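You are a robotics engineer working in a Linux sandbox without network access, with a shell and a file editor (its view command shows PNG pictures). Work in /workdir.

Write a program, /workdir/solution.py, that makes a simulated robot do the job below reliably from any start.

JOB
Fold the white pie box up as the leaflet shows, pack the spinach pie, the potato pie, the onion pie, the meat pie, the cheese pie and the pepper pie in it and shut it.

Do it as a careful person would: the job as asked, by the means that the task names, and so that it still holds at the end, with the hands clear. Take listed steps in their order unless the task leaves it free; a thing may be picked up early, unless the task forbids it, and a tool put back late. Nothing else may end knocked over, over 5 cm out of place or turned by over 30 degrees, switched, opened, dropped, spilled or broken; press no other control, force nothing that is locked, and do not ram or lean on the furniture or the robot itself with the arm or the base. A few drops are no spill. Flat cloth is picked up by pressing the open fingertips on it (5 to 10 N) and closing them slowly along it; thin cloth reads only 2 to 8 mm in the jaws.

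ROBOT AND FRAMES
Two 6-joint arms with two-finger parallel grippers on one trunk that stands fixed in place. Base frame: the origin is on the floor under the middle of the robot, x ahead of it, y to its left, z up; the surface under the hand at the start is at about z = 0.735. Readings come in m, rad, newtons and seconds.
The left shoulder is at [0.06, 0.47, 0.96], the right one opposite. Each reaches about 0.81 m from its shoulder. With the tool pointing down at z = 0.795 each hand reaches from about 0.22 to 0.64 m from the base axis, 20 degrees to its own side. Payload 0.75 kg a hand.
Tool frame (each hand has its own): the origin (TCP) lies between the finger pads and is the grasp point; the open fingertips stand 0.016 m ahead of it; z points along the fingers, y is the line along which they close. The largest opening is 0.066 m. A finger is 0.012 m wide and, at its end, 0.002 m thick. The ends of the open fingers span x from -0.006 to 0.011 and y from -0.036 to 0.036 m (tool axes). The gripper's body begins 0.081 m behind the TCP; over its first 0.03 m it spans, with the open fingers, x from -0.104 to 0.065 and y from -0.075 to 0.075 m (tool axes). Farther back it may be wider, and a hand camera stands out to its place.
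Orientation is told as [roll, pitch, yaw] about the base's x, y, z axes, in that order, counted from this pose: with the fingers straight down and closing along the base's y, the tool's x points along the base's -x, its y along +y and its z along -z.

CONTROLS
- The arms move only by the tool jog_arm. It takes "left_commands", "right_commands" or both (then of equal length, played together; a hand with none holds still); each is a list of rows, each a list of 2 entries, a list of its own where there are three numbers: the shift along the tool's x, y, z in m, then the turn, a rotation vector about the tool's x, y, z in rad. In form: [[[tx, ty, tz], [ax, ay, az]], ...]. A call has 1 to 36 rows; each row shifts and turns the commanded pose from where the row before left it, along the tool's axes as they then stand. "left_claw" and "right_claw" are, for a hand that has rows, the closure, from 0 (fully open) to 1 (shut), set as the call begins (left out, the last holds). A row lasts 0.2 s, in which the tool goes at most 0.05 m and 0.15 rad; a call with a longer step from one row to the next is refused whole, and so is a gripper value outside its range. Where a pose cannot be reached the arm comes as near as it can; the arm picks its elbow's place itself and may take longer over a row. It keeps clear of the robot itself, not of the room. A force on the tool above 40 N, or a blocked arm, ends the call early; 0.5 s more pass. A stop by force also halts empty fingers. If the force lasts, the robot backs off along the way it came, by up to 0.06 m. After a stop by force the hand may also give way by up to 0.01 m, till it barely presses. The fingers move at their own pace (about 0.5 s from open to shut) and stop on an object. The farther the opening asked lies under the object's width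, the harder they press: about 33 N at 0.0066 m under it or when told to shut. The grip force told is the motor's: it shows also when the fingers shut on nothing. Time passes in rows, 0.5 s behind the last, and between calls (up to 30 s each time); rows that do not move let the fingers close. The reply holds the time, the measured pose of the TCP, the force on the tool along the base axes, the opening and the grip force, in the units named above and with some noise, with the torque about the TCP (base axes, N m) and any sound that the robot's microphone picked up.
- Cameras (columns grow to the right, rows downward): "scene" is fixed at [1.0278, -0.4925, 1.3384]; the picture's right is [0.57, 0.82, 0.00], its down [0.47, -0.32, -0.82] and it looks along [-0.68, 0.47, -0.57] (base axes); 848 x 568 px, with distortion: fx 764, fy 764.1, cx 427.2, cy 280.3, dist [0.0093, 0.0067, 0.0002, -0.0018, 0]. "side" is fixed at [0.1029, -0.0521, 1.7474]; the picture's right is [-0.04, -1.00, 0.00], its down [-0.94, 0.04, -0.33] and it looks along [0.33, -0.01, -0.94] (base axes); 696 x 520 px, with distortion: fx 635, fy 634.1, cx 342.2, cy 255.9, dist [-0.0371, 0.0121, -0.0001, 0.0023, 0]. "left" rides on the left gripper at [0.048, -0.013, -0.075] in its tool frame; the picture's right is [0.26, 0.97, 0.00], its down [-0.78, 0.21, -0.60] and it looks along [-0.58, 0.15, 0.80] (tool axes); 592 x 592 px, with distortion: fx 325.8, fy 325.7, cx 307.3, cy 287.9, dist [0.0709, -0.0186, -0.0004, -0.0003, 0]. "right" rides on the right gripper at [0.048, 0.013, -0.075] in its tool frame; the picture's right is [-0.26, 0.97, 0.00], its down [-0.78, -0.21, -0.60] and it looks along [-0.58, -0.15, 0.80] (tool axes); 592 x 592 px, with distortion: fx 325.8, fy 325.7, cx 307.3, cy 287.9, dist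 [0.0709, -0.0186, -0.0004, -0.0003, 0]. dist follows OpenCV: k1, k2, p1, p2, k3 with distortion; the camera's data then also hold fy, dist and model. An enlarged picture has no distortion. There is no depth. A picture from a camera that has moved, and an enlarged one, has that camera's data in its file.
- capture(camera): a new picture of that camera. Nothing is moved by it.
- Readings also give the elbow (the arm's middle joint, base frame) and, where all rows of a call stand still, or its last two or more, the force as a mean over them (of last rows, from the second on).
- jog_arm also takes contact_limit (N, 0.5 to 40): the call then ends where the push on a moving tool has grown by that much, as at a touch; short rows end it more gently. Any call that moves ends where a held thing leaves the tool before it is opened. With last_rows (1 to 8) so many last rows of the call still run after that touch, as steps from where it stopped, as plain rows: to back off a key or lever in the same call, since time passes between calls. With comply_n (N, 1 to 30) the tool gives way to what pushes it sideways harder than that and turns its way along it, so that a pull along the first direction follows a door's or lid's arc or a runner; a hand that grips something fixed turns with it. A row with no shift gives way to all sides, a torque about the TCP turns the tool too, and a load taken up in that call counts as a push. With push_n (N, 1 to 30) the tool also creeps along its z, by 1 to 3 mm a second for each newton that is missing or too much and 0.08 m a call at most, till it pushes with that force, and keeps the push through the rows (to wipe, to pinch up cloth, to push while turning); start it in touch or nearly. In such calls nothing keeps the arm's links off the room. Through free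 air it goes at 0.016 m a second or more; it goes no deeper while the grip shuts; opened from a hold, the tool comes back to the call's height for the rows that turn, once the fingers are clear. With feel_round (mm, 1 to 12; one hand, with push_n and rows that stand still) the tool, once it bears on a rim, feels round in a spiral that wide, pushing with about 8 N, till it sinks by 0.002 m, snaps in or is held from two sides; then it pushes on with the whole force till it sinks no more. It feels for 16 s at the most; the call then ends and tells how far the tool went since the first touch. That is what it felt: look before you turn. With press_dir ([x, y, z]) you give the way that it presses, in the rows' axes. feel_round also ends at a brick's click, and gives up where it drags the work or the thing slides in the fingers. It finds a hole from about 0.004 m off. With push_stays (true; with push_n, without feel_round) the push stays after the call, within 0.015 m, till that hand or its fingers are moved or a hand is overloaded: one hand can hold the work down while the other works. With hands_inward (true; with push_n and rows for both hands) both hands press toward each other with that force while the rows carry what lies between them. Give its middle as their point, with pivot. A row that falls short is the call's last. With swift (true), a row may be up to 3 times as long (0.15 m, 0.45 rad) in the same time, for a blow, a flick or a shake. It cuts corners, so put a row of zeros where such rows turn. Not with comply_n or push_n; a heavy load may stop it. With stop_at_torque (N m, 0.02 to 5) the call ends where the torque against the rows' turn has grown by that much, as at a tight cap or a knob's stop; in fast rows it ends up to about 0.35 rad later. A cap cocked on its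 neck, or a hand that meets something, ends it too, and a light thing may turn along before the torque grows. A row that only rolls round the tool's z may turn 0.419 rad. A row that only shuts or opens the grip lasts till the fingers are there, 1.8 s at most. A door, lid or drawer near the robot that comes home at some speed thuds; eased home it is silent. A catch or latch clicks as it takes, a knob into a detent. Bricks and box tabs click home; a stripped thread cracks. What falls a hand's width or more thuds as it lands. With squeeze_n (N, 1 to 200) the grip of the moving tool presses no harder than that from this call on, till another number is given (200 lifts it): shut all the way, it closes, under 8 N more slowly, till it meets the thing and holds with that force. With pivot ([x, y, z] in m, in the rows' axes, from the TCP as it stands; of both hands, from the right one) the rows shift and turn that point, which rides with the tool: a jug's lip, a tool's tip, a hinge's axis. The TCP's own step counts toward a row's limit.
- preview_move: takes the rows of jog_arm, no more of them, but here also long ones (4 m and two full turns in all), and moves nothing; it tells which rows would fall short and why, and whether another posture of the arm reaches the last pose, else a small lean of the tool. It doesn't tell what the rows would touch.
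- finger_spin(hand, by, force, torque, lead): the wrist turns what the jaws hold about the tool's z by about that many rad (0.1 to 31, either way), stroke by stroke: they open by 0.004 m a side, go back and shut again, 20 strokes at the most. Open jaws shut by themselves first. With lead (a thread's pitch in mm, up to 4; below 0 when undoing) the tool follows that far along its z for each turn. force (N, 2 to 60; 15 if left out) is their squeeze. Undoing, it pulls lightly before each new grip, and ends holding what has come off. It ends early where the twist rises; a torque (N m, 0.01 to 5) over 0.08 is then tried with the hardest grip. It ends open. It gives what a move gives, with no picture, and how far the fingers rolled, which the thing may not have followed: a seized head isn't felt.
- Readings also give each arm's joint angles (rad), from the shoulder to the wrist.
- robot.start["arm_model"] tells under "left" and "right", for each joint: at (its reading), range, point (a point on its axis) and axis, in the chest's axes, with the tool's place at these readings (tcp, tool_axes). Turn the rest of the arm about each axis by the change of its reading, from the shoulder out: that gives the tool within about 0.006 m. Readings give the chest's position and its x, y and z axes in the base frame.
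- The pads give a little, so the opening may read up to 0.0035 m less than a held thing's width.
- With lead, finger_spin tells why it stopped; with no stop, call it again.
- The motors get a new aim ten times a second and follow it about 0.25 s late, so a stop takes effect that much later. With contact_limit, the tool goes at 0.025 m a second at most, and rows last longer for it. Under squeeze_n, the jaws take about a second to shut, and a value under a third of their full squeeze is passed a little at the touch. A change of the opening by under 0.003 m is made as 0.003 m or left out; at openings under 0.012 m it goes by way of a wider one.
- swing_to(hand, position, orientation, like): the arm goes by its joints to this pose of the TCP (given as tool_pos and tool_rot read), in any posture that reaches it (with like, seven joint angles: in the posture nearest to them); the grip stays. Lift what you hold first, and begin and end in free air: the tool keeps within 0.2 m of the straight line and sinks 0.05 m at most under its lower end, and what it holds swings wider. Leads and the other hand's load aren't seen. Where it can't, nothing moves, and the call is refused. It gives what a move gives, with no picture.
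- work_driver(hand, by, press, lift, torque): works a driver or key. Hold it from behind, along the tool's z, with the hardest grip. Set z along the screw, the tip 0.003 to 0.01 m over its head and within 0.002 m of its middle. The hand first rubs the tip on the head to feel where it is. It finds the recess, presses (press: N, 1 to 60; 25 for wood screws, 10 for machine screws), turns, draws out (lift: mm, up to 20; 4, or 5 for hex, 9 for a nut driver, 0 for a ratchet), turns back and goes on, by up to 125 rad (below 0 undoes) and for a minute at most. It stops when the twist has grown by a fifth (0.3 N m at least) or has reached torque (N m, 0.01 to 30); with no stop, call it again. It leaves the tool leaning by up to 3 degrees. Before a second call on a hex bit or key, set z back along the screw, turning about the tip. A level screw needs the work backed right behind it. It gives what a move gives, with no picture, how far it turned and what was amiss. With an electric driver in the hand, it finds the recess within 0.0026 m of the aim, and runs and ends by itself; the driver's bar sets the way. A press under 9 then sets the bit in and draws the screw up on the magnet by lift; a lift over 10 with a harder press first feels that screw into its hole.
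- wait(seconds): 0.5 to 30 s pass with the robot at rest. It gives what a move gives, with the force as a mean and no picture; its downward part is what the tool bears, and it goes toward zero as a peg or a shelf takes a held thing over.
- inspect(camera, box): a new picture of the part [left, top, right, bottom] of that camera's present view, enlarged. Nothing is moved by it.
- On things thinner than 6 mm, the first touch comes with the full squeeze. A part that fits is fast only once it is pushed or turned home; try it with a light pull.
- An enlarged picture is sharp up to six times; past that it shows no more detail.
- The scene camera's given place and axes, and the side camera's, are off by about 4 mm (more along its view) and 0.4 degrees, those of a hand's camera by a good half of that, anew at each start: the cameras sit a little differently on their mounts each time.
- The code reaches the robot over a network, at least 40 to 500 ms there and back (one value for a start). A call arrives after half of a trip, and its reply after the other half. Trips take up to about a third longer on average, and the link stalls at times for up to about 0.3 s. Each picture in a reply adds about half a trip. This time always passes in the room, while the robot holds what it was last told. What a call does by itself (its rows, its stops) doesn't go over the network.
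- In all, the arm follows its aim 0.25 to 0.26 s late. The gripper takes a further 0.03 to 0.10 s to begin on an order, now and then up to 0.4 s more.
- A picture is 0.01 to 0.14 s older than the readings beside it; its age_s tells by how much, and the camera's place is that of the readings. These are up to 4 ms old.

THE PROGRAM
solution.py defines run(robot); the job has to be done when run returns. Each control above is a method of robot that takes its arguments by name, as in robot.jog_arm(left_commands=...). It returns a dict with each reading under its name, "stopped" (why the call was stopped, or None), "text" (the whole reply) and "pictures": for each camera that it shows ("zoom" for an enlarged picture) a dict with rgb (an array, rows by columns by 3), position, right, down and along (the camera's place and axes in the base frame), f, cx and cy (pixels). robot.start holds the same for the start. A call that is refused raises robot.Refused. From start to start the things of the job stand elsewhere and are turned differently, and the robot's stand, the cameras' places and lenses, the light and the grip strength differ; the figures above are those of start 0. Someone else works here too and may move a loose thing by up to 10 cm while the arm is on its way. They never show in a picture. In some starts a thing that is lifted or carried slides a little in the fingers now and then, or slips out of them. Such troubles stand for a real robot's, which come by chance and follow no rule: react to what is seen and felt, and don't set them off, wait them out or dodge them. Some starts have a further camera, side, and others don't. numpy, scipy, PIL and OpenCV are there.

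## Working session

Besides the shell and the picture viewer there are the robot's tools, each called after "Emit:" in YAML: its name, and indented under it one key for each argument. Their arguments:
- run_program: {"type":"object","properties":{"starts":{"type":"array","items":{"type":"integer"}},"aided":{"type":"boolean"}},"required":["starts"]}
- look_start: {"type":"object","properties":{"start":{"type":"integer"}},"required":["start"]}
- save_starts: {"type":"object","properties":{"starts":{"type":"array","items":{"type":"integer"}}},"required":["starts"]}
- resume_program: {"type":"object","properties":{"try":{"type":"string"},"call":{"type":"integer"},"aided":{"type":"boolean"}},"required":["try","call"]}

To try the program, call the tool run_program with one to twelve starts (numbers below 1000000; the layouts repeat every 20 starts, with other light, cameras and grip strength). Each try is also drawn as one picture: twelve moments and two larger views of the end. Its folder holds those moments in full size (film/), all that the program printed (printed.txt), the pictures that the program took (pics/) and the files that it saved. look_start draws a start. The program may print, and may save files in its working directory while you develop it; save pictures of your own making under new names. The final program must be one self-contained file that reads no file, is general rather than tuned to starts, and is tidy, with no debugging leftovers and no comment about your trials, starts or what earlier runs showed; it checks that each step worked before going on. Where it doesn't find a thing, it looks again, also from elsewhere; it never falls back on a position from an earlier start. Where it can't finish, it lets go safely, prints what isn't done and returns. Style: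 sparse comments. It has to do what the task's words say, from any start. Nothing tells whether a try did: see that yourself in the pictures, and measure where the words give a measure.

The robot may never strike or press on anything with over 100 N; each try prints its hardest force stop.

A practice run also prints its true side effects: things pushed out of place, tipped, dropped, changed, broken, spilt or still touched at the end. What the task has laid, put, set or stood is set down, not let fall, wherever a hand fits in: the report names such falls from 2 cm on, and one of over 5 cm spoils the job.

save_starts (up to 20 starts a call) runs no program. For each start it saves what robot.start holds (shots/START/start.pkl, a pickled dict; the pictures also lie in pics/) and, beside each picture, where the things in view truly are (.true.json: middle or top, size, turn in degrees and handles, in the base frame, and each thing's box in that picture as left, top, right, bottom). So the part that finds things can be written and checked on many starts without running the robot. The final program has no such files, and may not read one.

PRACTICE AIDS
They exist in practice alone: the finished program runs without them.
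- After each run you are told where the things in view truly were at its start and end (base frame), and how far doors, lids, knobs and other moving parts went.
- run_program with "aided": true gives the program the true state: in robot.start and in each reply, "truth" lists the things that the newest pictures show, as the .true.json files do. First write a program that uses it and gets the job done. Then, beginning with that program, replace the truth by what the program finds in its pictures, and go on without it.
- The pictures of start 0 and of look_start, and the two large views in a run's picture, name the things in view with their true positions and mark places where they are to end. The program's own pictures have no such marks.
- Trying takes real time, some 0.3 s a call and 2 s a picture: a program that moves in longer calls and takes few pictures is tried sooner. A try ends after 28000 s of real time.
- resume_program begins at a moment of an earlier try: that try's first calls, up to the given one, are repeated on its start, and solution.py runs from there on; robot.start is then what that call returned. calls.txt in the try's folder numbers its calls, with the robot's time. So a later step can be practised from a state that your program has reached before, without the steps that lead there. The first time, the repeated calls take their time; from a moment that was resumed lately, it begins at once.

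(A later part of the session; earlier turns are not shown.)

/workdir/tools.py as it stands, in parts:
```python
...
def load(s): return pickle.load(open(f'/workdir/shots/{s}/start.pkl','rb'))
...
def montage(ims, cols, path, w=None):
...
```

```bash
cd /workdir && cat src/g_fold.py
```

```text
STATION = dict(x=0.41, y=0.055, yaw=0.0, **LEVEL)
WALL = ('side', -1)
# A crease keeps this share of the angle that it is folded to.
KEPT = 0.575
HANGING, STRAIGHT = dict(back=5.5, lid=5.5, lip=2), dict(back=0, lid=0, lip=0)


class Folding(Job):
    """The leaflet's steps up to the rolled front."""

    def drag(self, x, y):
        """Slides the flat blank square to a new place under the fingertips of both hands."""
        spots = {self.right: (-40, -130, aim(50, 15)), self.left: (30, 170, aim(-35, 10))}
        self.press(spots, 7)
        local = {arm: apply(inv(self.box), arm.goal[:3, 3]) for arm in spots}
        goal = flat_pose(x, y, 0)
        way = line(self.box, goal, 0.014, 0.045)
        pull = 3 * unit(goal[:3, 3] - self.box[:3, 3] + 1e-9) - 7 * EZ
        self.rig.follow({arm: [pose(apply(B, local[arm]), spots[arm][2]) for B in way] for arm in spots},
                        forces={arm: pull for arm in spots})
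        self.state.update(place_of(goal))
        self.lift(*spots)

    def find_table_edge(self):
        arm = self.left
        for x, y in ((0.36, 0.33), (0.33, 0.41), (0.4, 0.27)):
            self.rig.swing({arm: pose([x, y, 0.95], aim(10, 5))}, claws={arm: 0})
            edge = table_edge(self.rig.picture(arm.name), arm.camera)
            if edge is not None:
                log('edge', edge)  # dev
                return edge
        raise Trouble('the edge of the table was not found')

    def take_lip(self):
        """Slides the lip out over the edge of the table, where the left hand can grip it."""
        rig, arm = self.rig, self.left
        y = self.find_table_edge() - 0.322
        self.overlook(arm, 100)
        for _ in range(4):
            self.drag(STATION['x'], y)
            self.park(self.right)
            self.approach(arm, lambda: self.tip(0, 270, 130, aim(-90, 10)), claw=0)
            if abs(self.state['x'] - STATION['x']) < 0.025 and abs(self.state['y'] - y) < 0.005 and abs(self.state['yaw']) < 3.5:
                break
        else:
            raise Trouble('the box would not slide to the edge of the table')
        rig.swing({arm: self.tip(0, 390, 90, aim(-90, 65, -90))}, claws={arm: claw_for(0.04)}, rest=0)
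        self.take(arm, 'lip', self.clasp('lip', 0, 11, flip=-1), angle=12, look=False)
        self.move(HANGING)

    def raise_far_side(self):
        arm, name, tilted = self.right, ('side', 1), {**STATION, **STRAIGHT}
        self.move(dict(STATION, x=0.43, roll=15), dict(tilted, x=0.425, roll=30), dict(x=0.345, roll=75))
        self.take(arm, name, self.clasp(name, -70, 22, -17, 1), angle=12, opening=0.052)
        self.move({**tilted, name: 60, 'x': 0.35, 'roll': 75}, {name: 146, 'x': 0.413, 'roll': 40})
        peek(self, 'folded', (50, 0, 0), 0.2)  # dev
        self.rig.robot.wait(seconds=4)
        self.move({name: 146 * KEPT, 'x': 0.373, 'roll': 62})
        self.let_go(arm)
        self.rig.swing({arm: pose([0.33, -0.2, 0.98], aim(40, 10))})
        self.move(dict(x=0.425, roll=30), {**STATION, **HANGING, 'x': 0.42})

    def raise_near_side(self):
        arm, tilted = self.right, {**STATION, **STRAIGHT, 'x': 0.42}
        self.move(dict(tilted, roll=-30), dict(roll=-58))
        self.take(arm, WALL, self.clasp(WALL, -74, 27, 20, -1), angle=12, opening=0.052)
        self.move({**tilted, WALL: 60, 'roll': -30}, {**STATION, **HANGING, WALL: 110, 'x': 0.39}, {WALL: 144, 'x': 0.375})
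        peek(self, 'folded', (-50, 0, 0), 0.2)  # dev
        self.rig.robot.wait(seconds=4)
        self.move({**STATION, WALL: 146 * KEPT})

    def raise_sides(self):
        left, right = self.left, self.right
        low = [name for name in SIDES if self.state[name] < 65]
        if low:
            self.take_lip()
            if ('side', 1) in low:
                self.raise_far_side()
            if WALL in low:
                self.raise_near_side()
            self.let_go(left, 0.02, 0.06)
            self.state.update(STRAIGHT)
            self.lift(left)
            if right in self.held:
                self.let_go(right)
            self.park(right)
            self.overlook(left, 50, dict.fromkeys(low, 30))
        need(min(self.state[name] for name in SIDES) > 65, 'a side does not stand')

    def take_wall(self, arm, opening=0.04):
        """Grips the near side as a handle for the box."""
        local = self.clasp(WALL, 52, 18, -28, 1) if arm is self.left else self.clasp(WALL, 62, 18, 25, -1)
        self.take(arm, WALL, local, angle=82, opening=opening)

    def fetch(self, arm, x, y):
        """Brings the box back by its near side if it has strayed from a place."""
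        if np.hypot(self.state['x'] - x, self.state['y'] - y) > 0.03 or abs(self.state['yaw']) > 9:
            self.take_wall(arm, 0.03)
            self.move(dict(STATION, x=x, y=y))
            self.let_go(arm, 0.025)
            self.overlook(arm, 30, {WALL: 8})

    def push_ear(self, arm, name, R, to, radius):
        """A fingertip folds an ear past upright, so that it springs back to upright."""
        rig, side, path = self.rig, ('side', name[1]), []
        for angle in np.linspace(self.state[name] - 18, to, 18):
            state = {**self.state, name: angle, side: self.state[side] - 4 * max(0, angle - 90) / 75}
            path.append(self.against(name, state, self.box[:3, :3] @ R, name[1] * 108.5, radius, level=True))
        rig.swing({arm: up(path[0], 0.06)}, claws={arm: 1}, rest=0)
        rig.go(arm, path[0], step=0.02, rest=0)
        rig.follow({arm: path}, free=False)
        peek(self, f'{name}', (60 * name[1], 100 if name[0] == 'heel' else -100, 0), 0.13)  # dev
        rig.robot.wait(seconds=4)
        rig.follow({arm: path[:-10:-1] + line(path[-9], up(path[-9], 0.06), 0.02)}, free=False)
        self.state[name] = to * KEPT

    def square(self, arm, name, R):
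        """Pushes a side that leans out back upright."""
        end = self.against(name, {**self.state, name: 97}, self.box[:3, :3] @ R, -70, 22, level=True)
        start = pose(self.box[:3, 0] * name[1] * 0.028) @ end
        self.rig.go(arm, up(start, 0.05), start, step=0.025, rest=0)
        self.rig.go(arm, end, step=0.006, free=False)
        self.rig.go(arm, start, up(start, 0.05), step=0.02, free=False, rest=0)
        self.state[name] = 82

    def fold_heels(self):
        left, right = self.left, self.right
        self.fetch(left, STATION['x'], STATION['y'])
        low = [name for name in HEELS if self.state[name] < 80]
        if low:
            self.rig.swing({left: self.tip(20, 170, 110, aim(-60, 22))}, rest=0)
            self.press({right: (0, -30, aim(88, 38))}, 9, 0.066)
            for name in low:
                self.approach(left, lambda: self.tip(20 * name[1], 170, 110, aim(-60, 15)), {**dict.fromkeys(SIDES, 6), ('heel', 1): 6})
                self.push_ear(left, name, aim(-60 if name[1] > 0 else -85, 22), 165, 33)
            self.lift(right)
            self.park(right)
            self.state[WALL] -= 10 * (('heel', -1) in low)
            self.overlook(left, 50, {**dict.fromkeys(SIDES, 10), **dict.fromkeys(low, 30)})
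        need(min(self.state[name] for name in HEELS) > 80, 'a back ear is not folded in')

    def fold_ears(self):
        left, right = self.left, self.right
        self.fetch(left, STATION['x'], STATION['y'])
        low = [name for name in EARS if self.state[name] < 70]
        if low:
            self.press({left: (0, 35, aim(-90, 35))}, 9, 0.066)
            for name in low:
                self.approach(right, lambda: self.tip(0, -160, 110, aim(65, 15)), {**dict.fromkeys(SIDES, 6), ('ear', 1): 6})
                if name[1] > 0:
                    self.push_ear(right, name, aim(70, 28), 142, 37)
                    self.square(right, ('side', 1), aim(70, 28))
                else:
                    self.push_ear(right, name, aim(85, 20), 142, 35)
                    self.state[WALL] = max(self.state[WALL], 75)
            self.lift(left)
            self.park(left)
            self.overlook(right, -40, {**dict.fromkeys(SIDES, 8), **dict.fromkeys(low, 30)})
        need(min(self.state[name] for name in EARS) > 70, 'a front ear is not folded in')

    def raise_front(self):
        """The left hand tips the box by its near side, so that the right one can grip the front and fold it up."""
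        right, station = self.right, dict(STATION, y=0.08)
        self.move({**station, 'roll': -25, WALL: 88})
        self.take(right, 'inner', self.clasp('inner', -50, 17, 5, 1), angle=35, standoff=0.045)
        self.move({**station, WALL: 91, 'front': 50, 'top': 0, 'inner': 5}, dict(front=88, inner=0))
        self.rig.robot.wait(seconds=3)
        self.move(dict(front=55))
        self.let_go(right, 0.03, 0.04)
        self.state.update(front=42, inner=5)
        peek(self, 'front up', (-50, -100, 0), 0.2)  # dev

    def roll_front(self):
        """One finger pushes the front upright and over; then both fingers come down astride it."""
        rig, arm, left = self.rig, self.right, self.left
        fresh = self.state['top'] + self.state['inner'] < 40

        def push(front, bend, lean, radius):
            R = self.box[:3, :3] @ aim(90, lean, 90)
            if fresh:
                return self.against('inner', {**self.state, 'front': front, 'top': bend * 0.75, 'inner': bend * 0.25}, R, -45, radius, 0.04)
            return self.against('front', {**self.state, 'front': front}, R, -45, radius + 13, 0.04)
        rig.follow({left: [left.goal] * 2}, forces={left: -8 * EZ})
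        front = self.state['front'] + 10
        start = pose(self.box[:3, :3] @ [0, -0.015, 0]) @ push(front - 6, 0, 40, 21)
        rig.go(arm, pose([0, -0.02, 0.05]) @ start, start, claw=claw_for(0.04))
        path = [push(angle, 0, 40 - 5 * s, 21 + 2 * s) for angle, s in np.linspace((front, 0), (90, 1), 7)]
        path += [push(90, bend, 35 - bend / 3, 23 + bend / 60) for bend in (15, 30, 45, 60) if fresh]
        rig.follow({arm: path + line(path[-1], self.tip(-48, -85, 50 if fresh else 36, aim(0, 3)), 0.006, 0.08)}, free=False)
        peek(self, 'over', (-30, -100, 0), 0.15)  # dev
        rig.go(arm, self.tip(-48, -86, 9, aim(0, 18)), step=0.006, free=False)
        rig.go(arm, self.tip(-48, -93.1, 9, aim(0, 18)), step=0.003, claw=1, squeeze_n=40, free=False, rest=4)
        self.pinch_roll()
        self.state.update({'front': 90, 'top': 66, 'inner': 114, **dict.fromkeys(EARS + SIDES, 90)})

    def pinch_roll(self):
        """A hard pinch lays the inner wall against the front; a light one then lets it slide."""
        rig, arm = self.rig, self.right
        opening = rig.shut(arm, squeeze_n=40)
        peek(self, f'pinch {arm.opening}', (-30, -100, 0), 0.15)  # dev
        need(0.006 < opening < 0.0115, 'the front did not roll over')
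        rig.grip(arm, claw_for(0.013), rows=1)
        rig.grip(arm, 1, squeeze_n=12, rows=7)

    def click_tabs(self):
        """The left hand presses the roll down while the right one keeps it together; gives whether it clicked."""
        rig, left, right = self.rig, self.left, self.right
        self.approach(left, lambda: self.tip(45, 40, 60, aim(-90, 25)), {'top': 5, 'inner': 5})
        R = aim(-90, 69, -90)
        end = lowest_point(R, 0)
        rig.go(left, self.tip(40, 10, 110, aim(-90, 50), end), claw=1)
        rig.swing({left: self.tip(40, -30, 100, R, end)})
        for v in (-98, -95, -101):
            ridge = self.tip(40, v, 48, R, end)
            rig.go(left, up(ridge, 0.03), up(ridge, 0.012), step=0.01)
            rig.settle(left, up(ridge, 0.008))
            rig.go(left, up(ridge, -0.004), step=0.003, free=False)
            for force in (8, 15, 21, 27, 33, 33):
                if rig.clicks < 2:
                    rig.follow({left: [left.goal], right: [right.goal]}, forces={left: -force * EZ, right: -12 * EZ}, rest=3)
                    peek(self, f'push {force} {right.opening} {where(self, right)} {where(self, left, end)}', (40, -95, 30), 0.08)  # dev
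            rig.go(left, up(ridge, 0.03), free=False, rest=0)
            if rig.clicks >= 2:
                break
            rig.go(right, right.goal, free=False)
            self.pinch_roll()
        rig.go(left, self.tip(40, -30, 110, R, end), free=False)
        return rig.clicks >= 2

    def close_front(self):
        rig, left, right = self.rig, self.left, self.right
        if self.state['front'] < 84 or self.state['top'] + self.state['inner'] < 165:
            rig.swing({right: self.tip(-55, -200, 120, aim(95, 30, 90))}, rest=0)
            self.take_wall(left)
            if self.state['front'] < 30:
                self.raise_front()
            else:
                self.move({**STATION, 'y': 0.08, WALL: 91})
            rig.clicks = 0
            self.roll_front()
            self.let_go(left, 0.025, 0.04)
            clicked = self.click_tabs()
            rig.go(right, pose([0, -self.state['y'], 0.001]) @ right.goal, step=0.015, free=False)
            self.state.update(y=0.0, top=80, inner=100)
            rig.grip(right, 0.6, squeeze_n=200)
            rig.go(right, back(right.goal, 0.05))
            self.park(right)
            self.overlook(left, 20, {'front': 5} if clicked else dict.fromkeys(('front', 'top', 'inner'), 20))
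        need(self.state['front'] > 84 and self.state['top'] + self.state['inner'] > 165, 'the front does not stay rolled')
```

```bash
cd /workdir && cat src/h_lid.py; cat src/f_job.py
```

```text
PACKING = dict(x=0.39, y=-0.01)
# The strokes that lay a flap over: the opening in mm, the hand's tilt and the force on the standing finger.
FLAT = ((55, 22, 21), (45, 30, 21), (35, 35, 20), (25, 33, 17), (16, 24, 15), (16, 8, 13))
PARTLY = FLAT[:3] + ((29, 35, 18),)
# For each of the lid's flaps: where the box is held while it is bent and the grip that bends it,
# the grip, strokes and seconds that crease it, the angle at which it then rests and the least that will do.
Flap = namedtuple('Flap', 'x bending creasing strokes hold rest least')
FLAPS = {('wing', -1): Flap(0.44, (288, 19, -68, -1), (240, 20, -15, 1), FLAT, 0.5, 94, 85),
         ('wing', 1): Flap(0.39, (288, 19, 68, 1), (235, 20, -18, -1), FLAT, 0.5, 94, 85),
         'lip': Flap(0.40, (0, 17, 0, -1), (0, 20, 0, 1), PARTLY, 4, 71, 63)}
# The left fingertips' radius on the lid and their lean, by the angle between lid and table.
BEHIND = np.array([(45, 165, 80), (100, 135, 70), (135, 105, 50), (156, 105, 38), (166, 105, 35), (181, 105, 28)])


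class Closing(Folding):
    """The leaflet's steps on the lid."""

    def bend_flaps(self, names):
        """The right hand tips the lid up off the table, and the left one grips its flaps and bends them."""
        left = self.left
        self.move(dict(STATION, x=0.44, y=0.0, pitch=-16, back=-2, lid=-1))
        for name in names:
            self.move(dict(x=FLAPS[name].x, y=0.0, yaw=0.0, roll=0.0, pitch=-16))
            self.take(left, name, self.clasp(name, *FLAPS[name].bending), angle=5, opening=0.045, standoff=0.06)
            self.move({name: 108}, pace=1.5)
            self.rig.robot.wait(seconds=2)
            self.move({name: 63}, pace=1.5)
            self.let_go(left, 0.02, 0.075)
            self.state[name] = 57
        self.rig.swing({left: self.tip(0, 250, 120, aim(-90, 30))}, claws={left: 0.3})

    def crease_flap(self, name):
        """One finger stands on the lid while the other closes over the flap and lays it flat."""
        rig, arm, flap = self.rig, self.left, FLAPS[name]

        def stand(opening, tilt):
            anchor = min(42, 57.5 - 35 * np.cos(np.radians(self.state[name])))
            R = (placed({**self.state, name: 90 + tilt})[name] @ self.clasp(name, *flap.creasing))[:3, :3]
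            spot = apply(placed(self.state)['lid'] @ crease(name, flap.creasing[0]), [-anchor / 1000, 0, CARD / 2])
            return pose(spot - R @ lowest_point(R, opening / 1000), R)
        self.approach(arm, lambda: up(stand(66, 15), 0.06))
        rig.go(arm, up(stand(66, 15), 0.04), up(stand(66, 15), 0.008), step=0.012)
        rig.go(arm, stand(66, 15), step=0.004, free=False)
        inward = -(placed(self.state)['lid'] @ crease(name))[:3, 0]
        rig.go(arm, arm.goal, force=-20 * EZ, rest=2)
        for opening, tilt, force in flap.strokes:
            rig.go(arm, stand(opening, tilt), step=0.008, claw=1 - opening / 66, force=2 * inward - force * EZ)
        rig.robot.wait(seconds=flap.hold)
        rig.go(arm, arm.goal, force=-5 * EZ)
        rig.go(arm, up(stand(50, 10), 0.01), up(stand(50, 10), 0.06), claw=claw_for(0.05), free=False)
        self.state[name] = flap.rest
        self.overlook(arm, 230, {name: 20})

    def fold_flaps(self):
        left, right = self.left, self.right
        low = [name for name, flap in FLAPS.items() if self.state[name] < flap.least]
        if low:
            self.rig.swing({left: self.tip(-50, 370, 200, aim(-90, 40))}, claws={left: 0.3})
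            self.take_wall(right)
            flat = [name for name in low if self.state[name] < 42]
            if flat:
                self.bend_flaps(flat)
            self.move(dict(STATION, back=0, lid=0, **PACKING))
            self.overlook(left, 230, dict.fromkeys(flat, 20))
            for name in low:
                for _ in range(3):
                    if 42 < self.state[name] < FLAPS[name].least:
                        self.crease_flap(name)
            self.let_go(right, 0.04, 0.06)
        need(all(self.state[name] > flap.least for name, flap in FLAPS.items()), 'a flap of the lid does not stand')

    def behind(self, state, radius, lean):
        return self.against('lid', state, rotv(EZ * np.radians(state['yaw'])) @ aim(-90, lean), 0, radius, 0.04, finger=0)

    def push_lid(self, start, *stops, count=6, **options):
        """The left fingertips push the lid from behind; a stop is a change of state, their radius and their lean."""
        path = []
        for change, *end in stops:
            for s in np.linspace(0, 1, count + 1)[1:]:
                path.append(self.behind(between(self.state, change, s), *(np.array(start) * (1 - s) + s * np.array(end))))
            self.state, start = between(self.state, change, 1), end
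        self.rig.follow({self.left: path}, free=False, **options)

    def raise_lid(self):
        """Lifts the lid by its near wing, then pushes the back upright from under it."""
        rig, left, right, wing = self.rig, self.left, self.right, ('wing', -1)
        self.fetch(right, **PACKING)
        self.press({right: (20, -38, aim(88, 21))}, 10, 0.066)
        if self.state['back'] < 17:
            self.take(left, wing, self.clasp(wing, 250, 18, -40, 1))
            self.move(dict(back=73, lid=6), pace=1.2)
            rig.robot.wait(seconds=2)
            self.move(dict(back=36, lid=2), pace=1.5)
            self.let_go(left, 0.025, 0.05)
            self.state.update(back=23, lid=0)
        self.approach(left, lambda: self.tip(0, 400, 220, aim(-90, 55)), {'back': 10}, claw=0.4)
        need(self.state['back'] + self.state['lid'] > 15, 'the lid does not stay off the table')
        under = up(self.behind(self.state, 160, 75), -0.012)
        rig.swing({left: pose(EY * 0.08) @ under})
        rig.go(left, under)
        self.push_lid((160, 75), (dict(back=72, lid=10), 110, 80), (dict(back=92, lid=10), 60, 70))
        peek(self, 'up', (0, 100, 50), 0.25)  # dev
        rig.robot.wait(seconds=4)
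        self.push_lid((60, 70), (dict(back=72, lid=8), 80, 80), (dict(back=45, lid=4), 100, 85), count=4)
        rig.go(left, pose(EY * 0.1) @ left.goal)
        self.lift(right)
        self.state.update(back=48, lid=2)
        self.overlook(right, 30, {'back': 15})
        need(self.state['back'] > 32, 'the back does not stand')

    def lower_lid(self, *lids, **options):
        for lid in lids:
            start, end = ([np.interp(angle, BEHIND[:, 0], column) for column in BEHIND.T[1:]]
                          for angle in (self.state['back'] + self.state['lid'], 90 + lid))
            self.push_lid(start, (dict(back=90, lid=lid), *end), **options)

    def tuck_lid(self):
        """The left hand lowers the lid while the right one holds the front and leads the lip in behind it."""
        rig, left, right = self.rig, self.left, self.right

        def horn(lean=45):
            return turn_about(apply(self.box, [0, -0.092, 0.040]), self.box[:3, 0], np.radians(lean - 45)) @ self.tip(0, -92, 37, aim(90, 45, 90))

        def behind(gap):
            radius, lean = (np.interp(self.state['back'] + self.state['lid'], BEHIND[:, 0], column) for column in BEHIND.T[1:])
            return self.behind({**self.state, 'back': self.state['back'] - gap}, radius, lean)
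        rig.swing({left: behind(20)}, claws={left: 0.4})
        self.approach(right, lambda: back(horn(), 0.06), {'back': 6}, claw=claw_for(0.036))
        rig.go(right, back(horn(), 0.025), horn(), step=0.012)
        rig.settle(right, horn())
        rig.grip(right, 1, squeeze_n=6, rows=4)
        need(0.009 < rig.shut(right, squeeze_n=6) < 0.021, 'the right hand got no hold of the front')
        rig.go(left, behind(8))
        self.state['back'] -= 8
        self.lower_lid(*[lid for lid in (10, 45) if lid > self.state['lid']], 66)
        peek(self, f'up {right.opening}', (0, 0, 50), 0.2)  # dev
        rig.go(right, horn(33), horn(20), step=0.008, free=False)
        self.lower_lid(76, 82, count=3, forces={left: -4 * EZ})
        peek(self, 'lid 82', (0, -60, 50), 0.12)  # dev
        rig.go(right, horn(33), horn(), step=0.008, free=False)
        self.lower_lid(87, count=3, forces={left: -4 * EZ})
        rig.grip(right, claw_for(right.opening + 0.004), squeeze_n=200)
        rig.go(right, up(back(right.goal, 0.04), 0.005), step=0.01, free=False)
        self.state['lip'] = 88

    def press_lid(self):
        rig, left = self.rig, self.left
        self.lower_lid(91, count=3, forces={left: -14 * EZ})
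        rig.robot.wait(seconds=10)
        peek(self, 'pressed', (0, -60, 50), 0.12)  # dev
        rig.go(left, left.goal, force=-3 * EZ)
        rig.go(left, up(left.goal, 0.03), step=0.01, free=False)
        peek(self, 'off', (0, 0, 50), 0.2)  # dev

    def shut(self):
        rig, left, right = self.rig, self.left, self.right
        if self.state['back'] + self.state['lid'] < 170:
            self.fetch(right, **PACKING)
            self.tuck_lid()
        else:
            self.approach(left, lambda: up(self.behind(self.state, 105, 28), 0.06), claw=0.4)
            rig.go(left, self.behind(self.state, 105, 28), step=0.01)
        self.press_lid()
        self.park(left)
        self.overlook(right, 0, {'back': 3, 'lid': 4})
        need(self.state['back'] + self.state['lid'] > 179, 'the lid does not stay down')


FINGER = np.array([0.0031, 0.0, TIP])
PARK = {'left': pose([0.33, 0.36, 0.98], aim(-40, 0)), 'right': pose([0.33, -0.33, 0.98], aim(40, 0))}
# Where the left hand looks at the flat blank from: x and y beside its middle, z, heading, lean and roll.
SURVEY = ((-0.09, 0.02, 0.95, -15, 5, 0), (-0.06, 0.07, 0.88, -10, 15, 0), (-0.02, 0.02, 0.86, -50, 20, -100),
          (0.03, -0.03, 0.87, -70, 25, -160), (0.05, 0.0, 0.86, -70, 30, -30), (-0.02, 0.0, 0.86, -90, 25, 0),
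          (-0.06, 0.08, 0.87, -125, 20, 20))
RESTING = dict(x=0.007, y=0.007, yaw=2, roll=0.5, pitch=1.5, rise=0.0007)
CARRIED = dict(x=0.016, y=0.008, yaw=2, roll=3, pitch=3.5, rise=0.003)
LEVEL = dict(roll=0.0, pitch=0.0, rise=0.0)
SIDES, EARS, HEELS, WINGS = ([(kind, 1), (kind, -1)] for kind in ('side', 'ear', 'heel', 'wing'))


def finger_points(opening, length=0.06):
    """Points on the edges of both fingers, in the tool's frame."""
    t = np.arange(0, length, 0.002)
    return np.vstack([np.c_[x, s * y, TIP - t] for s in (-1, 1) for x in (-0.0016 - 0.357 * t, 0.0079 + 0.2 * t)
                      for y in (opening / 2 + 0.096 * t, opening / 2 + 0.002 + 0.44 * t)])


def lowest_point(R, opening):
    """The middle of the fingertips' lowest edge."""
    P = finger_points(opening, 0.001)
    height = P @ R[2]
    return P[height < height.min() + 0.0005].mean(0)


def spreads(state, loose):
    """How far each value of a state may be off; folds that lie hidden in the box are left out."""
    hidden = [name for name in (*EARS, 'top', 'inner') if state['inner'] > 60 and name not in loose]
    if state['back'] + state['lid'] > 150:
        hidden += WINGS + HEELS + ['lip']
    tilted = abs(state['roll']) > 10 or abs(state['pitch']) > 5
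    return {**(CARRIED if tilted else RESTING), **{name: loose.get(name, 2) for name in FOLDS if name not in hidden}}


class Job:
    """What the robot knows of the box, and the ways in which it looks at it and handles it."""

    def __init__(self, robot):
        self.rig = Rig(robot)
        self.left, self.right = self.rig.arms
        self.fixed = {name: View(p) for name, p in robot.start['pictures'].items() if name in ('scene', 'side')}
        self.corrections, self.held = {}, {}
        self.state = dict.fromkeys((*POSE_KEYS, *FOLDS), 0.0)

    @property
    def box(self):
        return placed(self.state)['floor']

    def park(self, *arms):
        self.rig.swing({arm: PARK[arm.name] for arm in arms})

    def find_flat(self):
        """Looks for the flat blank with the fixed cameras and, from place to place, with the left hand's."""
        rig, arm = self.rig, self.left
        views = [(view, view.T) for view in map(rig.picture, self.fixed)]
        rig.bend_elbow(arm)
        rig.bend_elbow(self.right)
        rig.swing({self.right: PARK['right']}, claws={self.right: 0})
        for x, y in ((0.33, 0.08), (0.3, 0.2), (0.4, 0.0)):
            rig.swing({arm: pose([x, y, 0.98], aim(-15, 5))}, claws={arm: 0}, rest=2)
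            view = rig.picture(arm.name)
            views.append((view, view.T))
            for guess in (find_blank(views), find_blank(views[-1:])):
                _, (P, _, _), share = fit_flat(view, inv(view.T) @ guess)
                if share > 0.8 and len(P) > 80:
                    return guess
        raise Trouble('the flat box was not found')

    def calibrate(self):
        rig, survey = self.rig, Survey(self.rig.arms, self.find_flat())
        x0, y0 = min(survey.blank[0, 3], 0.45), survey.blank[1, 3]
        stops = {arm: [pose([x0 + x, middle + y * s, z], aim(heading * s, lean, roll * s)) for x, y, z, heading, lean, roll in SURVEY]
                 for arm, s, middle in ((self.left, 1, y0), (self.right, -1, min(y0 - 0.04, 0.0)))}
        for arm in rig.arms:
            views = []
            for T in stops[arm]:
                if arm.posture(T) is not None:
                    rig.swing({arm: T}, rest=2)
                    view = rig.picture(arm.name)
                    if not views:
                        arm.mount = fit_mount([view], inv(arm.read) @ view.T, arm.opening)
                    if survey.add(arm, view, survey.blank) or survey.add(arm, view, find_blank([(view, arm.camera)])):
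                        views.append(view)
                        survey.solve()
            log(arm.name, len(views), short(place_of(survey.blank)))  # dev
            need(survey.weed(arm) >= 4, f'the {arm.name} hand could not make out the flat box')
            arm.mount = fit_mount(views, arm.mount, arm.opening)
            self.park(arm)
        self.state.update(place_of(survey.blank))
        views = {name: self.enlarged(name) for name in self.fixed}
        rig.swing({self.left: stops[self.left][0]}, rest=2)
        steady = survey.add(self.left, rig.picture('left'), survey.blank) and survey.solve().max() < 3
        need(steady, 'the flat box moved while it was measured')
        log('cal', survey.solve(), survey.errors * ERROR_SPREAD * 1000)  # dev
        self.state.update(place_of(survey.blank))
        for name, view in views.items():
            self.calibrate_fixed(name, view)

    def calibrate_fixed(self, name, view):
        if view is None:
            return
        match = Match([Sight(view, view.T, (0.004, 0.007))], self.state, dict(x=0.008, y=0.008, yaw=1))
        match.search_pose(['x', 'y', 'yaw'])
        match.refine((7, 4))
        camera = self.box @ inv(placed(match.state)['floor']) @ match.sights[0].camera
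        match = Match([Sight(view, camera, (0.004, 0.007))], self.state, dict(x=1e-5))
        match.refine((4, 3, 3))
        log(name, round(match.count), round(match.share, 2))  # dev
        if match.count > 60 and match.share > 0.6:
            self.corrections[name] = match.sights[0].camera @ inv(view.T)

    def enlarged(self, name):
        """A fixed camera's picture of the box alone, or None where that is out of its view."""
        view = self.fixed[name]
        px = view.pixels(apply(inv(view.T), np.vstack([apply(F, CORNERS[panel]) for panel, F in placed(self.state).items()])))
        low, high = np.maximum(px.min(0) - 25, 0), np.minimum(px.max(0) + 25, view.size)
        if (high - low).min() < 60:
            return None
        return View(self.rig.robot.inspect(camera=name, box=[int(a) for a in (*low, *high)])['pictures']['zoom'])

    def fixed_sights(self, take):
        views = {name: take(name) for name in self.corrections}
        return [Sight(view, self.corrections[name] @ view.T, (0.002, 0.003)) for name, view in views.items() if view]

    def look(self, arm, loose=None):
        """Measures the box with a hand's camera and the fixed ones; loose gives the spread of folds that are in doubt."""
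        state = self.state if self.held else {**self.state, **LEVEL}
        spread = spreads(state, loose or {})
        wider = {key: value if key in (*POSE_KEYS, 'top', 'inner') else max(value, 12) for key, value in spread.items()}
        own = Sight(self.rig.picture(arm.name), arm.camera, (0.0005, 0.001))
        sights = [own] + self.fixed_sights(self.enlarged)
        match = Match(sights, state, spread).fit()
        if match.share < 0.85:
            match = match.unless(Match(sights, state, wider).fit())
        if match.share < 0.72:
            sights = [own] + self.fixed_sights(self.rig.picture)
            match = match.unless(Match(sights, search_table(sights, state), wider).fit())
        log_look(self, arm, sights, state, spread, match)  # dev
        need(match.share > 0.55, 'the box is not to be seen as it should be')
        self.state = match.state

    def approach(self, arm, target, loose=None, claw=0):
        """Brings a hand to a pose that goes with the box and looks from there, again if the box lies elsewhere."""
        for _ in range(3):
            T = target()
            self.rig.swing({arm: T}, claws={arm: claw})
            self.look(arm, loose)
            if apart(target(), T) < 0.025:
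                break

    def overlook(self, arm, v, loose=None):
        """Looks down on the box, v mm along its middle line."""
        R, spot = aim(-20 if arm is self.left else 45, 8), apply(arm.mount, unit([0, -0.27, 1]) * 0.33)
        self.approach(arm, lambda: self.tip(0, v, 0, self.box[:3, :3].T @ R, spot), loose)

    def tip(self, u, v, z, R, point=FINGER):
        """The tool pose that puts a point of the fingers at (u, v) on the box and z over the table, in mm."""
        R = self.box[:3, :3] @ R
        return pose(apply(self.box, [u / 1000, v / 1000, z / 1000 - CARD / 2]) - R @ point, R)

    def clasp(self, name, along, radius, skew=0.0, flip=1):
        """A tool pose on a panel: the fingers on both faces, pointing at its crease from radius mm."""
        R = rotv(EZ * np.radians(skew)) @ np.c_[-flip * EY, flip * EZ, -EX]
        return crease(name, along) @ pose(EX * radius / 1000 - R @ FINGER, R)

    def against(self, name, state, R, along, radius, opening=0.0, level=False, finger=1):
        """The tool pose in which a fingertip, radius mm from a panel's crease, touches its outer face."""
        F = placed(state)[name]
        spot = apply(F @ crease(name, along), EX * radius / 1000)
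        T = pose(spot - R @ (FINGER + finger * EY * opening / 2), R)
        fingers = finger_points(opening)
        fingers = fingers[finger * fingers[:, 1] >= 0] if opening else fingers
        way = F[:3, 2] * [1, 1, not level]
        for _ in range(3):
            P = apply(inv(F) @ T, fingers)
            depth = P[_inside(PANELS[name][2], P[:, :2], 0.001), 2].max(initial=-0.004) + CARD / 2
            T = pose(-way * depth / (way @ way)) @ T
        return T

    def take(self, arm, name, local, angle=-90, opening=0.04, standoff=0.055, look=True):
        """Grips a panel by its faces, which lifts it to the given angle if it lies below that."""
        def stops():
            F = placed(self.state)[name]
            end = placed({**self.state, name: max(angle, self.state[name])})[name] @ local
            astride = pose(apply(F @ local, FINGER) - apply(end, FINGER)) @ end
            away = F[:3, :3] @ local[:3, 2] * -standoff
            return pose(away) @ astride, pose(away * 0.8) @ astride, astride, end
        rig = self.rig
        for _ in range(3 if look else 1):
            if look:
                self.approach(arm, lambda: stops()[0], claw=claw_for(opening))
            else:
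                rig.swing({arm: stops()[0]}, claws={arm: claw_for(opening)})
            rig.go(arm, *stops()[1:3], step=0.015)
            rig.go(arm, stops()[3], claw=1, squeeze_n=200, free=False, rest=2)
            if arm.opening > 0.004:
                rig.shut(arm)
            log('take', name, arm.opening)  # dev
            if THINNEST < arm.opening < 0.0045:
                self.state[name], self.held[arm], arm.load = max(angle, self.state[name]), (name, local), 'card'
                return
            rig.grip(arm, claw_for(opening))
            rig.go(arm, stops()[0], step=0.018, free=False)
        raise Trouble(f'the {arm.name} hand got no hold of the card')

    def move(self, *changes, pace=1.0):
        """Takes the box through the given states; each hand that holds a panel goes with it."""
        paths, states = {arm: [] for arm in self.held}, [self.state]
        for change in changes:
            start, frames = states[-1], placed(states[-1])
            now = {arm: inv(frames[panel]) @ (paths[arm][-1] if paths[arm] else arm.goal)
                   for arm, (panel, _) in self.held.items()}

            def hands(s):
                frames = placed(between(start, change, s))
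                return {arm: frames[panel] @ blend(now[arm], local, s) for arm, (panel, local) in self.held.items()}
            probes = [hands(s) for s in np.linspace(0, 1, 5)]
            count = max(sum(len(line(a[arm], b[arm], 0.003, 0.022)) for a, b in zip(probes, probes[1:])) for arm in paths)
            for s in np.linspace(0, 1, int(np.ceil(count / 5 / pace)) + 1)[1:]:
                states.append(between(start, change, s))
                for arm, T in hands(s).items():
                    paths[arm].append(T)
        joints = {arm: arm.joints(path) for arm, path in paths.items()}
        try:
            self.rig.play(joints, free=False)
            self.state = states[-1]
        except Trouble:
            self.state = states[1 + np.argmin(sum(np.abs(np.array(qs) - arm.q).sum(1) for arm, qs in joints.items()))]
            raise

    def let_go(self, arm, opening=0.03, standoff=0.055):
        del self.held[arm]
        arm.load = None
        self.rig.grip(arm, claw_for(opening), rows=2)
        self.rig.go(arm, back(arm.goal, standoff), step=0.018)

    def press(self, spots, force, opening=0.03):
        """Sets fingertips on the flat card, at (u, v, tool axes) for each hand, and presses."""
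        rig = self.rig
        at = {arm: self.tip(u, v, 3, self.box[:3, :3].T @ R, lowest_point(R, opening)) for arm, (u, v, R) in spots.items()}
        rig.swing({arm: up(T, 0.075) for arm, T in at.items()}, claws={arm: claw_for(opening) for arm in at})
        rig.follow({arm: line(arm.goal, up(T, 0.012), 0.022) + line(up(T, 0.012), T, 0.005) for arm, T in at.items()}, free=False)
        rig.follow({arm: [T] * 2 for arm, T in at.items()}, forces={arm: -EZ * force for arm in at})

    def lift(self, *arms):
        self.rig.follow({arm: line(arm.goal, up(arm.goal, 0.08), 0.022) for arm in arms}, free=False)

    def stand_clear(self):
        """Lays the box down, lets go of it and parks both hands."""
        rig = self.rig
        self.held = {arm: hold for arm, hold in self.held.items() if arm.load}
        if self.held:
            with suppress(Trouble):
                self.move(LEVEL)
        self.held = {}
        for arm in rig.arms:
            arm.load = None
        for arm in sorted(rig.arms, key=lambda arm: -arm.at[2, 3]):
            with suppress(Trouble):
                rig.grip(arm, claw_for(arm.opening + 0.015), squeeze_n=200)
            for away in (back, back, up, up, up, up, up):
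                if arm.goal[2, 3] < 0.93:
                    with suppress(Trouble):
                        rig.go(arm, away(arm.goal, 0.028), step=0.014, free=False, rest=0)
        for arm in rig.arms:
            with suppress(Trouble):
                self.park(arm)
```

```bash
cd /workdir && grep -v '^look\|^pies' runs/096_start116/log.txt | cut -c1-220 | tail -90; grep '^look' runs/096_start116/log.txt | tail -32 | cut -c1-200
```

```text
STAGE 0 measuring the flat box
left 7 x=501 y=29 yaw=-12
weed [0.51 0.52 0.43 0.54 0.64 0.65 0.31]
right 6 x=500 y=28 yaw=-12
weed [0.52 0.52 0.43 0.54 0.64 0.65 0.31 0.35 0.76 0.57 0.4  0.34 0.42]
cal [0.45 0.49 0.45 0.53 0.68 0.69 0.32 0.35 0.75 0.57 0.4  0.34 0.42 0.34] [[  2.77  -7.03   3.2  -19.64  20.69   7.04   0.18   0.01   0.18   3.69   6.26  -0.35  -0.17   0.21   0.16   1.87   2.72  -0.02]
 [  7.06  -3.17   1.94  -6.51 -17.16 -33.14  -0.18  -0.01   1.04   2.92   2.84   0.35  -0.16  -0.05  -0.09  -2.21  -0.42  -0.1 ]]
scene 611 0.98
side 725 0.94
STATE x=500 y=28 yaw=-12
CHECKPOINT 1 40 t 69
STAGE 1 folding the sides up
edge 0.41767223393917097
take lip 0.002
take ('side', 1) 0.002
@ 83 folded
take ('side', -1) 0.002
@ 101 folded
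STATE x=412 y=54 yaw=-0 side+=79 wing+=2 side-=80
CHECKPOINT 2 113 t 197
STAGE 2 folding the back ears in
@ 124 ('heel', 1)
@ 133 ('heel', -1)
STATE x=410 y=51 yaw=-0 side+=73 heel+=97 side-=72 heel-=92
CHECKPOINT 3 141 t 253
STAGE 3 folding the front ears in
@ 151 ('ear', 1)
@ 163 ('ear', -1)
STATE x=409 y=52 yaw=-0 back=2 lid=-2 side+=80 ear+=83 heel+=93 side-=74 ear-=87 heel-=92
CHECKPOINT 4 171 t 313
STAGE 4 rolling the front
take ('side', -1) 0.002
take inner 0.002
@ 190 front up
@ 193 over
@ 196 pinch 0.0084
@ 211 push 8 0.0088 [-49 -96  -3] [ 40 -97  38]
@ 212 push 15 0.0088 [-49 -96  -4] [ 40 -97  38]
@ 213 push 21 0.0088 [-49 -96  -4] [ 40 -97  38]
@ 214 push 27 0.0088 [-49 -96  -4] [ 41 -96  37]
# 215 ['heard: click, click']
@ 215 push 33 0.0088 [-49 -96  -4] [ 40 -96  36]
STATE x=411 y=1 yaw=0 front=90 top=80 inner=100 side+=88 ear+=90 heel+=92 side-=90 ear-=90 heel-=92
CHECKPOINT 5 225 t 398
STAGE 5 folding the flaps of the lid
take ('side', -1) 0.002
take ('wing', -1) 0.002
take ('wing', 1) 0.002
take lip 0.002
STATE x=392 y=-7 yaw=-1 front=91 top=80 inner=100 back=-2 lip=67 side+=88 ear+=90 heel+=92 wing+=96 side-=90 ear-=90 heel-=92 wing-=96
CHECKPOINT 6 339 t 584
STAGE 6 raising the back and the lid
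take ('wing', -1) 0.002
@ 360 up
STATE x=391 y=-10 yaw=-1 front=91 top=80 inner=100 back=37 lip=70 side+=88 ear+=90 heel+=92 wing+=96 side-=90 ear-=90 heel-=92 wing-=96
CHECKPOINT 7 368 t 634
STAGE 7 packing the pies
gripped 0.0428 1.8 [0.85 1.16 0.32]
@ 393 down 0.0428
STOPPED stopped in row 14 (right hand): the held thing left the tool; the commanded pose is now the measured one
gripped 0.042 1.9 [-0.6   1.74 -0.49]
@ 421 down 0.042
gripped 0.0428 1.9 [ 0.89 -0.38  0.05]
@ 446 down 0.0424
STOPPED stopped in row 14 (right hand): the held thing left the tool; the commanded pose is now the measured one
gripped 0.0384 1.3 [ 1.15  1.5  -0.  ]
@ 471 down 0.0384
gripped 0.0384 2.0 [ 0.25 -0.18 -0.19]
@ 498 down 0.0384
gripped 0.0388 2.7 [-0.37  0.09 -1.54]
@ 523 down 0.0388
STATE x=391 y=-10 yaw=-1 front=91 top=80 inner=100 back=38 lip=70 side+=88 ear+=90 heel+=93 wing+=96 side-=90 ear-=90 heel-=93 wing-=96
CHECKPOINT 8 530 t 862
STAGE 8 shutting the lid
STOPPED stopped in row 9 (right hand): the held thing left the tool; the commanded pose is now the measured one
@ 548 up 0.0
@ 551 lid 82
@ 557 pressed
@ 559 off
TROUBLE the box is not to be seen as it should be
TROUBLE the right hand got no hold of the front
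STOPPED stopped in row 2 (right hand): the held thing left the tool; the commanded pose is now the measured one
TROUBLE the box is not to be seen as it should be
take ('side', -1) 0.002
@ 669 up 0.0136
@ 672 lid 82
@ 678 pressed
@ 680 off
TROUBLE the lid does not stay down
look 303 l 869 0.92 CHG x=-0 y=0 yaw=-0 ERR x=3 y=-1 yaw=0 lip=-5
look 319 l 1057 0.96 CHG x=-1 y=1 yaw=1 ERR x=3 y=-1 yaw=0 lip=-4
look 323 l 735 0.92 CHG x=-2 y=-1 yaw=0 ERR x=1 y=-2 yaw=0 lip=-4
look 337 l 1057 0.97 CHG x=1 y=1 yaw=-0 lip=-4 ERR x=3 y=-0 yaw=0
look 346 l 1050 0.92 CHG x=-1 y=0 yaw=0 ERR x=2 y=-1 yaw=0
look 357 l 1275 0.94 CHG x=1 y=1 yaw=0 ERR x=3 y=1 yaw=0
look 368 r 1415 0.90 CHG x=-1 y=-3 yaw=-0 back=-11 ERR x=3 y=-2 yaw=0
look 372 r 1341 0.93 CHG x=0 y=-0 yaw=-0 ERR x=3 y=-2 yaw=0
look 390 r 1182 0.92 CHG x=-0 y=0 yaw=-0 ERR x=3 y=-2 yaw=0
look 399 r 1347 0.92 CHG x=0 y=0 yaw=0 ERR x=3 y=-2 yaw=0
look 418 r 1177 0.89 CHG x=0 y=2 yaw=-0 ERR x=3 y=-0 yaw=0
look 427 r 1359 0.91 CHG x=0 y=-2 yaw=0 ERR x=3 y=-2 yaw=0
look 443 r 1188 0.91 CHG x=-0 y=0 yaw=-0 ERR x=3 y=-2 yaw=0
look 452 r 1356 0.91 CHG x=0 y=-0 yaw=0 ERR x=3 y=-2 yaw=0
look 468 r 1159 0.91 CHG x=-0 y=1 yaw=-0 ERR x=3 y=-1 yaw=0
look 477 r 1362 0.91 CHG x=0 y=-1 yaw=0 ERR x=3 y=-2 yaw=0
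look 495 r 1161 0.90 CHG x=1 y=1 yaw=-0 ERR x=3 y=-1 yaw=0
look 504 r 1362 0.91 CHG x=-0 y=-1 yaw=0 ERR x=3 y=-2 yaw=0
look 520 r 1191 0.90 CHG x=-1 y=-0 yaw=-0 ERR x=2 y=-2 yaw=0
look 529 r 1350 0.92 CHG x=1 y=-0 yaw=0 ERR x=3 y=-2 yaw=0
look 535 r 1209 0.92 CHG x=0 y=1 yaw=-0 ERR x=3 y=-1 yaw=0
look 566 r 748 0.64 CHG x=1 y=27 yaw=0 front=-32 lid=7 side+=-4 ERR x=2 y=6 yaw=-2 front=-31 lid=45
look 572 r 1137 0.48 CHG x=0 y=0 yaw=0 ERR x=2 y=8 yaw=-1 front=-30 lid=43
look 582 l 1086 0.65 CHG x=1 y=1 yaw=-0 lid=-77 side+=4 ERR x=3 y=21 yaw=-0 back=34 lid=-32
look 590 r 952 0.71 CHG x=2 y=2 yaw=0 ERR x=4 y=8 yaw=0 front=-31 lid=-33 lip=55
look 613 l 1039 0.72 CHG x=-3 y=10 yaw=0 ERR x=3 y=20 yaw=0 back=32 lid=-32 lip=53 heel+=5
look 620 r 800 0.50 CHG x=0 y=12 yaw=-0 front=14 back=4 lid=-11 lip=-20 side+=22 heel-=-13 ERR x=3 y=29 yaw=-0 back=54 lid=-51 lip=-8 heel-=-10
look 635 l 1049 0.70 CHG x=0 y=-5 yaw=0 front=4 back=-16 lid=5 ERR x=3 y=15 yaw=0 back=25 lid=-26 lip=39
look 642 r 613 0.61 CHG x=0 y=3 yaw=-0 back=-9 lid=6 lip=-5 heel+=15 wing+=4 ERR x=3 y=13 yaw=-0 back=20 lid=-17 lip=35 heel+=20 heel-=5
look 653 r 966 0.69 CHG x=-2 y=-1 yaw=1 front=6 back=-12 lid=-19 lip=14 wing+=15 heel-=16 ERR x=5 y=7 yaw=-1 front=-20 lip=49 heel-=20
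look 660 r 623 0.75 CHG x=-1 y=-5 yaw=-0 front=8 back=-20 lid=19 heel+=-5 heel-=-4 wing-=-14 ERR x=2 y=-1 yaw=0 front=-11 lid=-12 lip=48 wing+=16 wing-=-12
look 687 r 782 0.59 CHG x=-2 y=-3 yaw=0 front=-16 back=-21 lid=-5 side+=-20 ERR x=2 y=-32 yaw=-2 front=10 lid=7 side-=10
```

```bash
cd /workdir && sed -n 528,566p runs/096_start116/calls.txt | cut -c1-200; ls runs/096_start116/film; cat tools.py | head -60
```

```text
528 862.0 s inspect
529 862.0 s inspect
530 862.9 s capture
531 866.5 s jog_arm
532 869.7 s jog_arm
533 869.7 s capture
534 869.8 s inspect
535 869.9 s inspect
536 872.7 s jog_arm
537 873.6 s jog_arm
538 874.7 s jog_arm
539 875.7 s jog_arm
540 877.0 s jog_arm
541 878.2 s jog_arm
542 879.9 s jog_arm
543 881.0 s jog_arm
544 882.2 s jog_arm
545 885.4 s jog_arm
546 886.4 s jog_arm
547 888.3 s jog_arm
548 890.3 s jog_arm
549 892.7 s jog_arm
550 894.0 s jog_arm
551 895.4 s jog_arm
552 897.8 s jog_arm
553 899.2 s jog_arm
554 900.5 s jog_arm
555 902.3 s jog_arm
556 903.7 s jog_arm
557 914.2 s wait
558 915.2 s jog_arm
559 916.7 s jog_arm
560 920.7 s jog_arm
561 923.9 s jog_arm
562 923.9 s capture
563 924.0 s inspect
564 924.1 s inspect
565 925.8 s capture
566 925.9 s capture
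00_0s.png
01_46s.png
02_100s.png
03_141s.png
04_226s.png
05_356s.png
06_550s.png
07_724s.png
08_893s.png
09_950s.png
10_1054s.png
11_1151s.png
import pickle, json, numpy as np, cv2
from PIL import Image
def load(s): return pickle.load(open(f'/workdir/shots/{s}/start.pkl','rb'))
def truth(s):
    import glob
    out={}
    for f in glob.glob(f'/workdir/shots/{s}/pics/*.true.json'):
        for t in json.load(open(f))['things']: out[t['name']]=t
    return out
def montage(ims, cols, path, w=None):
    ims=[np.asarray(i) for i in ims]
    if w: ims=[cv2.resize(i,(w,int(i.shape[0]*w/i.shape[1])),interpolation=cv2.INTER_AREA) for i in ims]
    H=max(i.shape[0] for i in ims);W=max(i.shape[1] for i in ims)
    rows=(len(ims)+cols-1)//cols
    out=np.zeros((rows*H,cols*W,3),np.uint8)
    for k,i in enumerate(ims):
        if i.ndim==2: i=np.dstack([i]*3)
        out[(k//cols)*H:(k//cols)*H+i.shape[0],(k%cols)*W:(k%cols)*W+i.shape[1]]=i[...,:3]
    Image.fromarray(out).save(path)
def loadpic(path):
    j=json.load(open(path.replace('.png','.json')))
    p={k:(np.array(v) if isinstance(v,list) else v) for k,v in j.items()}
    p['rgb']=np.array(Image.open(path).convert('RGB'))
    return p
def project(p,P):
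    P=np.asarray(P,float); d=P-p['position']
    z=d@p['along']; x=d@p['right']/z; y=d@p['down']/z
    if p.get('dist') is not None:
        k1,k2,p1,p2,k3=p['dist']; r2=x*x+y*y; f=1+k1*r2+k2*r2*r2+k3*r2**3
        x,y=x*f+2*p1*x*y+p2*(r2+2*x*x), y*f+p1*(r2+2*y*y)+2*p2*x*y
    return np.stack([p['f']*x+p['cx'],p.get('fy',p['f'])*y+p['cy']],-1)
def ortho(p,c,yaw,z,ur,vr,res):
    a=np.radians(yaw); ex=np.array([np.cos(a),np.sin(a),0]); ey=np.array([-np.sin(a),np.cos(a),0])
    u=np.arange(ur[0],ur[1],res); v=np.arange(vr[0],vr[1],res)
    V,U=np.meshgrid(v,u)
    P=np.array([c[0],c[1],z])+U[...,None]*ex+V[...,None]*ey
    q=project(p,P).astype(np.float32)
    return cv2.remap(p['rgb'],q[...,0],q[...,1],cv2.INTER_CUBIC)
```

```bash
cd /workdir && grep -h "^@ [0-9]* up 0\|push [0-9]* 0.*" runs/09[16]_start*/log.txt runs/08[56]_start*/log.txt | grep -c . ; for d in runs/08[56]_start* runs/09[16]_start*; do echo "$(basename $d) $(grep -h '^@ [0-9]* up 0' $d/log.txt | awk '{print $4}' | tr '\n' ' ') | push $(grep -h ' push ' $d/log.txt | awk '{print $4}' | tail -1)"; done
```

```text
82
085_start41 0.0144  | push 8
085_start43 0.0159  | push 8
085_start44 0.0157  | push 8
085_start45 0.0169  | push 8
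086_start46 0.0171  | push 8
086_start48 0.0131  | push 15
086_start49 0.0164  | push 8
086_start50 0.0158  | push 8
086_start51 0.0154  | push 8
086_start52 0.0158  | push 15
086_start56 0.0157  | push 15
086_start67  | push 8
091_start50 0.016  | push 8
091_start60 0.014  | push 15
091_start62 0.0163  | push 15
091_start67 0.0156  | push 15
091_start73  | push 
091_start74 0.0144  | push 15
091_start75 0.0166  | push 8
091_start77 0.0163  | push 15
091_start78 0.0157  | push 15
091_start79 0.0129  | push 8
096_start101 0.0172  | push 8
096_start103 0.0132  | push 8
096_start105 0.0166  | push 8
096_start108 0.017  | push 8
096_start110 0.018  | push 8
096_start112 0.0148  | push 8
096_start116 0.0 0.0136  | push 33
096_start119 0.0153  | push 8
096_start25 0.0122  | push 15
096_start51 0.0145  | push 8
096_start73 0.0165  | push 8
096_start77 0.0144  | push 21
```

```bash
cd /workdir && cat > /tmp/v.py <<'E'
import sys,pickle,cv2,numpy as np
sys.path.insert(0,'/workdir')
from tools import *
ims=[]
for n in sys.argv[2:]:
    r=pickle.load(open(f'{sys.argv[1]}/rec_{int(n):04d}.pkl','rb'))
    print(n,{k:round(float(v),3) for k,v in r['true'].items()})
    for v in r['views']:
        ims.append(cv2.imdecode(v['png'],1))
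montage(ims,3,'/tmp/m.png',w=600)
E
python3 /tmp/v.py runs/096_start116 535 566
```

```text
535 {'x': 0.388, 'y': -0.008, 'yaw': -1.566, 'roll': 0.0, 'pitch': 0.0, 'rise': 0.0, ('ear', -1): 89.6, ('side', -1): 90.2, 'front': 89.5, 'top': 77.7, 'inner': 101.1, 'back': 38.4, ('wing', -1): 96.4, ('ear', 1): 89.5, 'lid': -0.4, 'lip': 69.9, ('wing', 1): 96.9}
566 {'x': 0.389, 'y': 0.012, 'yaw': 0.569, 'roll': 0.0, 'pitch': 0.0, 'rise': 0.0, ('ear', -1): 89.6, ('side', -1): 90.1, 'front': 89.5, 'top': 77.5, 'inner': 101.3, ('wing', -1): 96.4, 'lid': 53.9, 'lip': 33.1}
```

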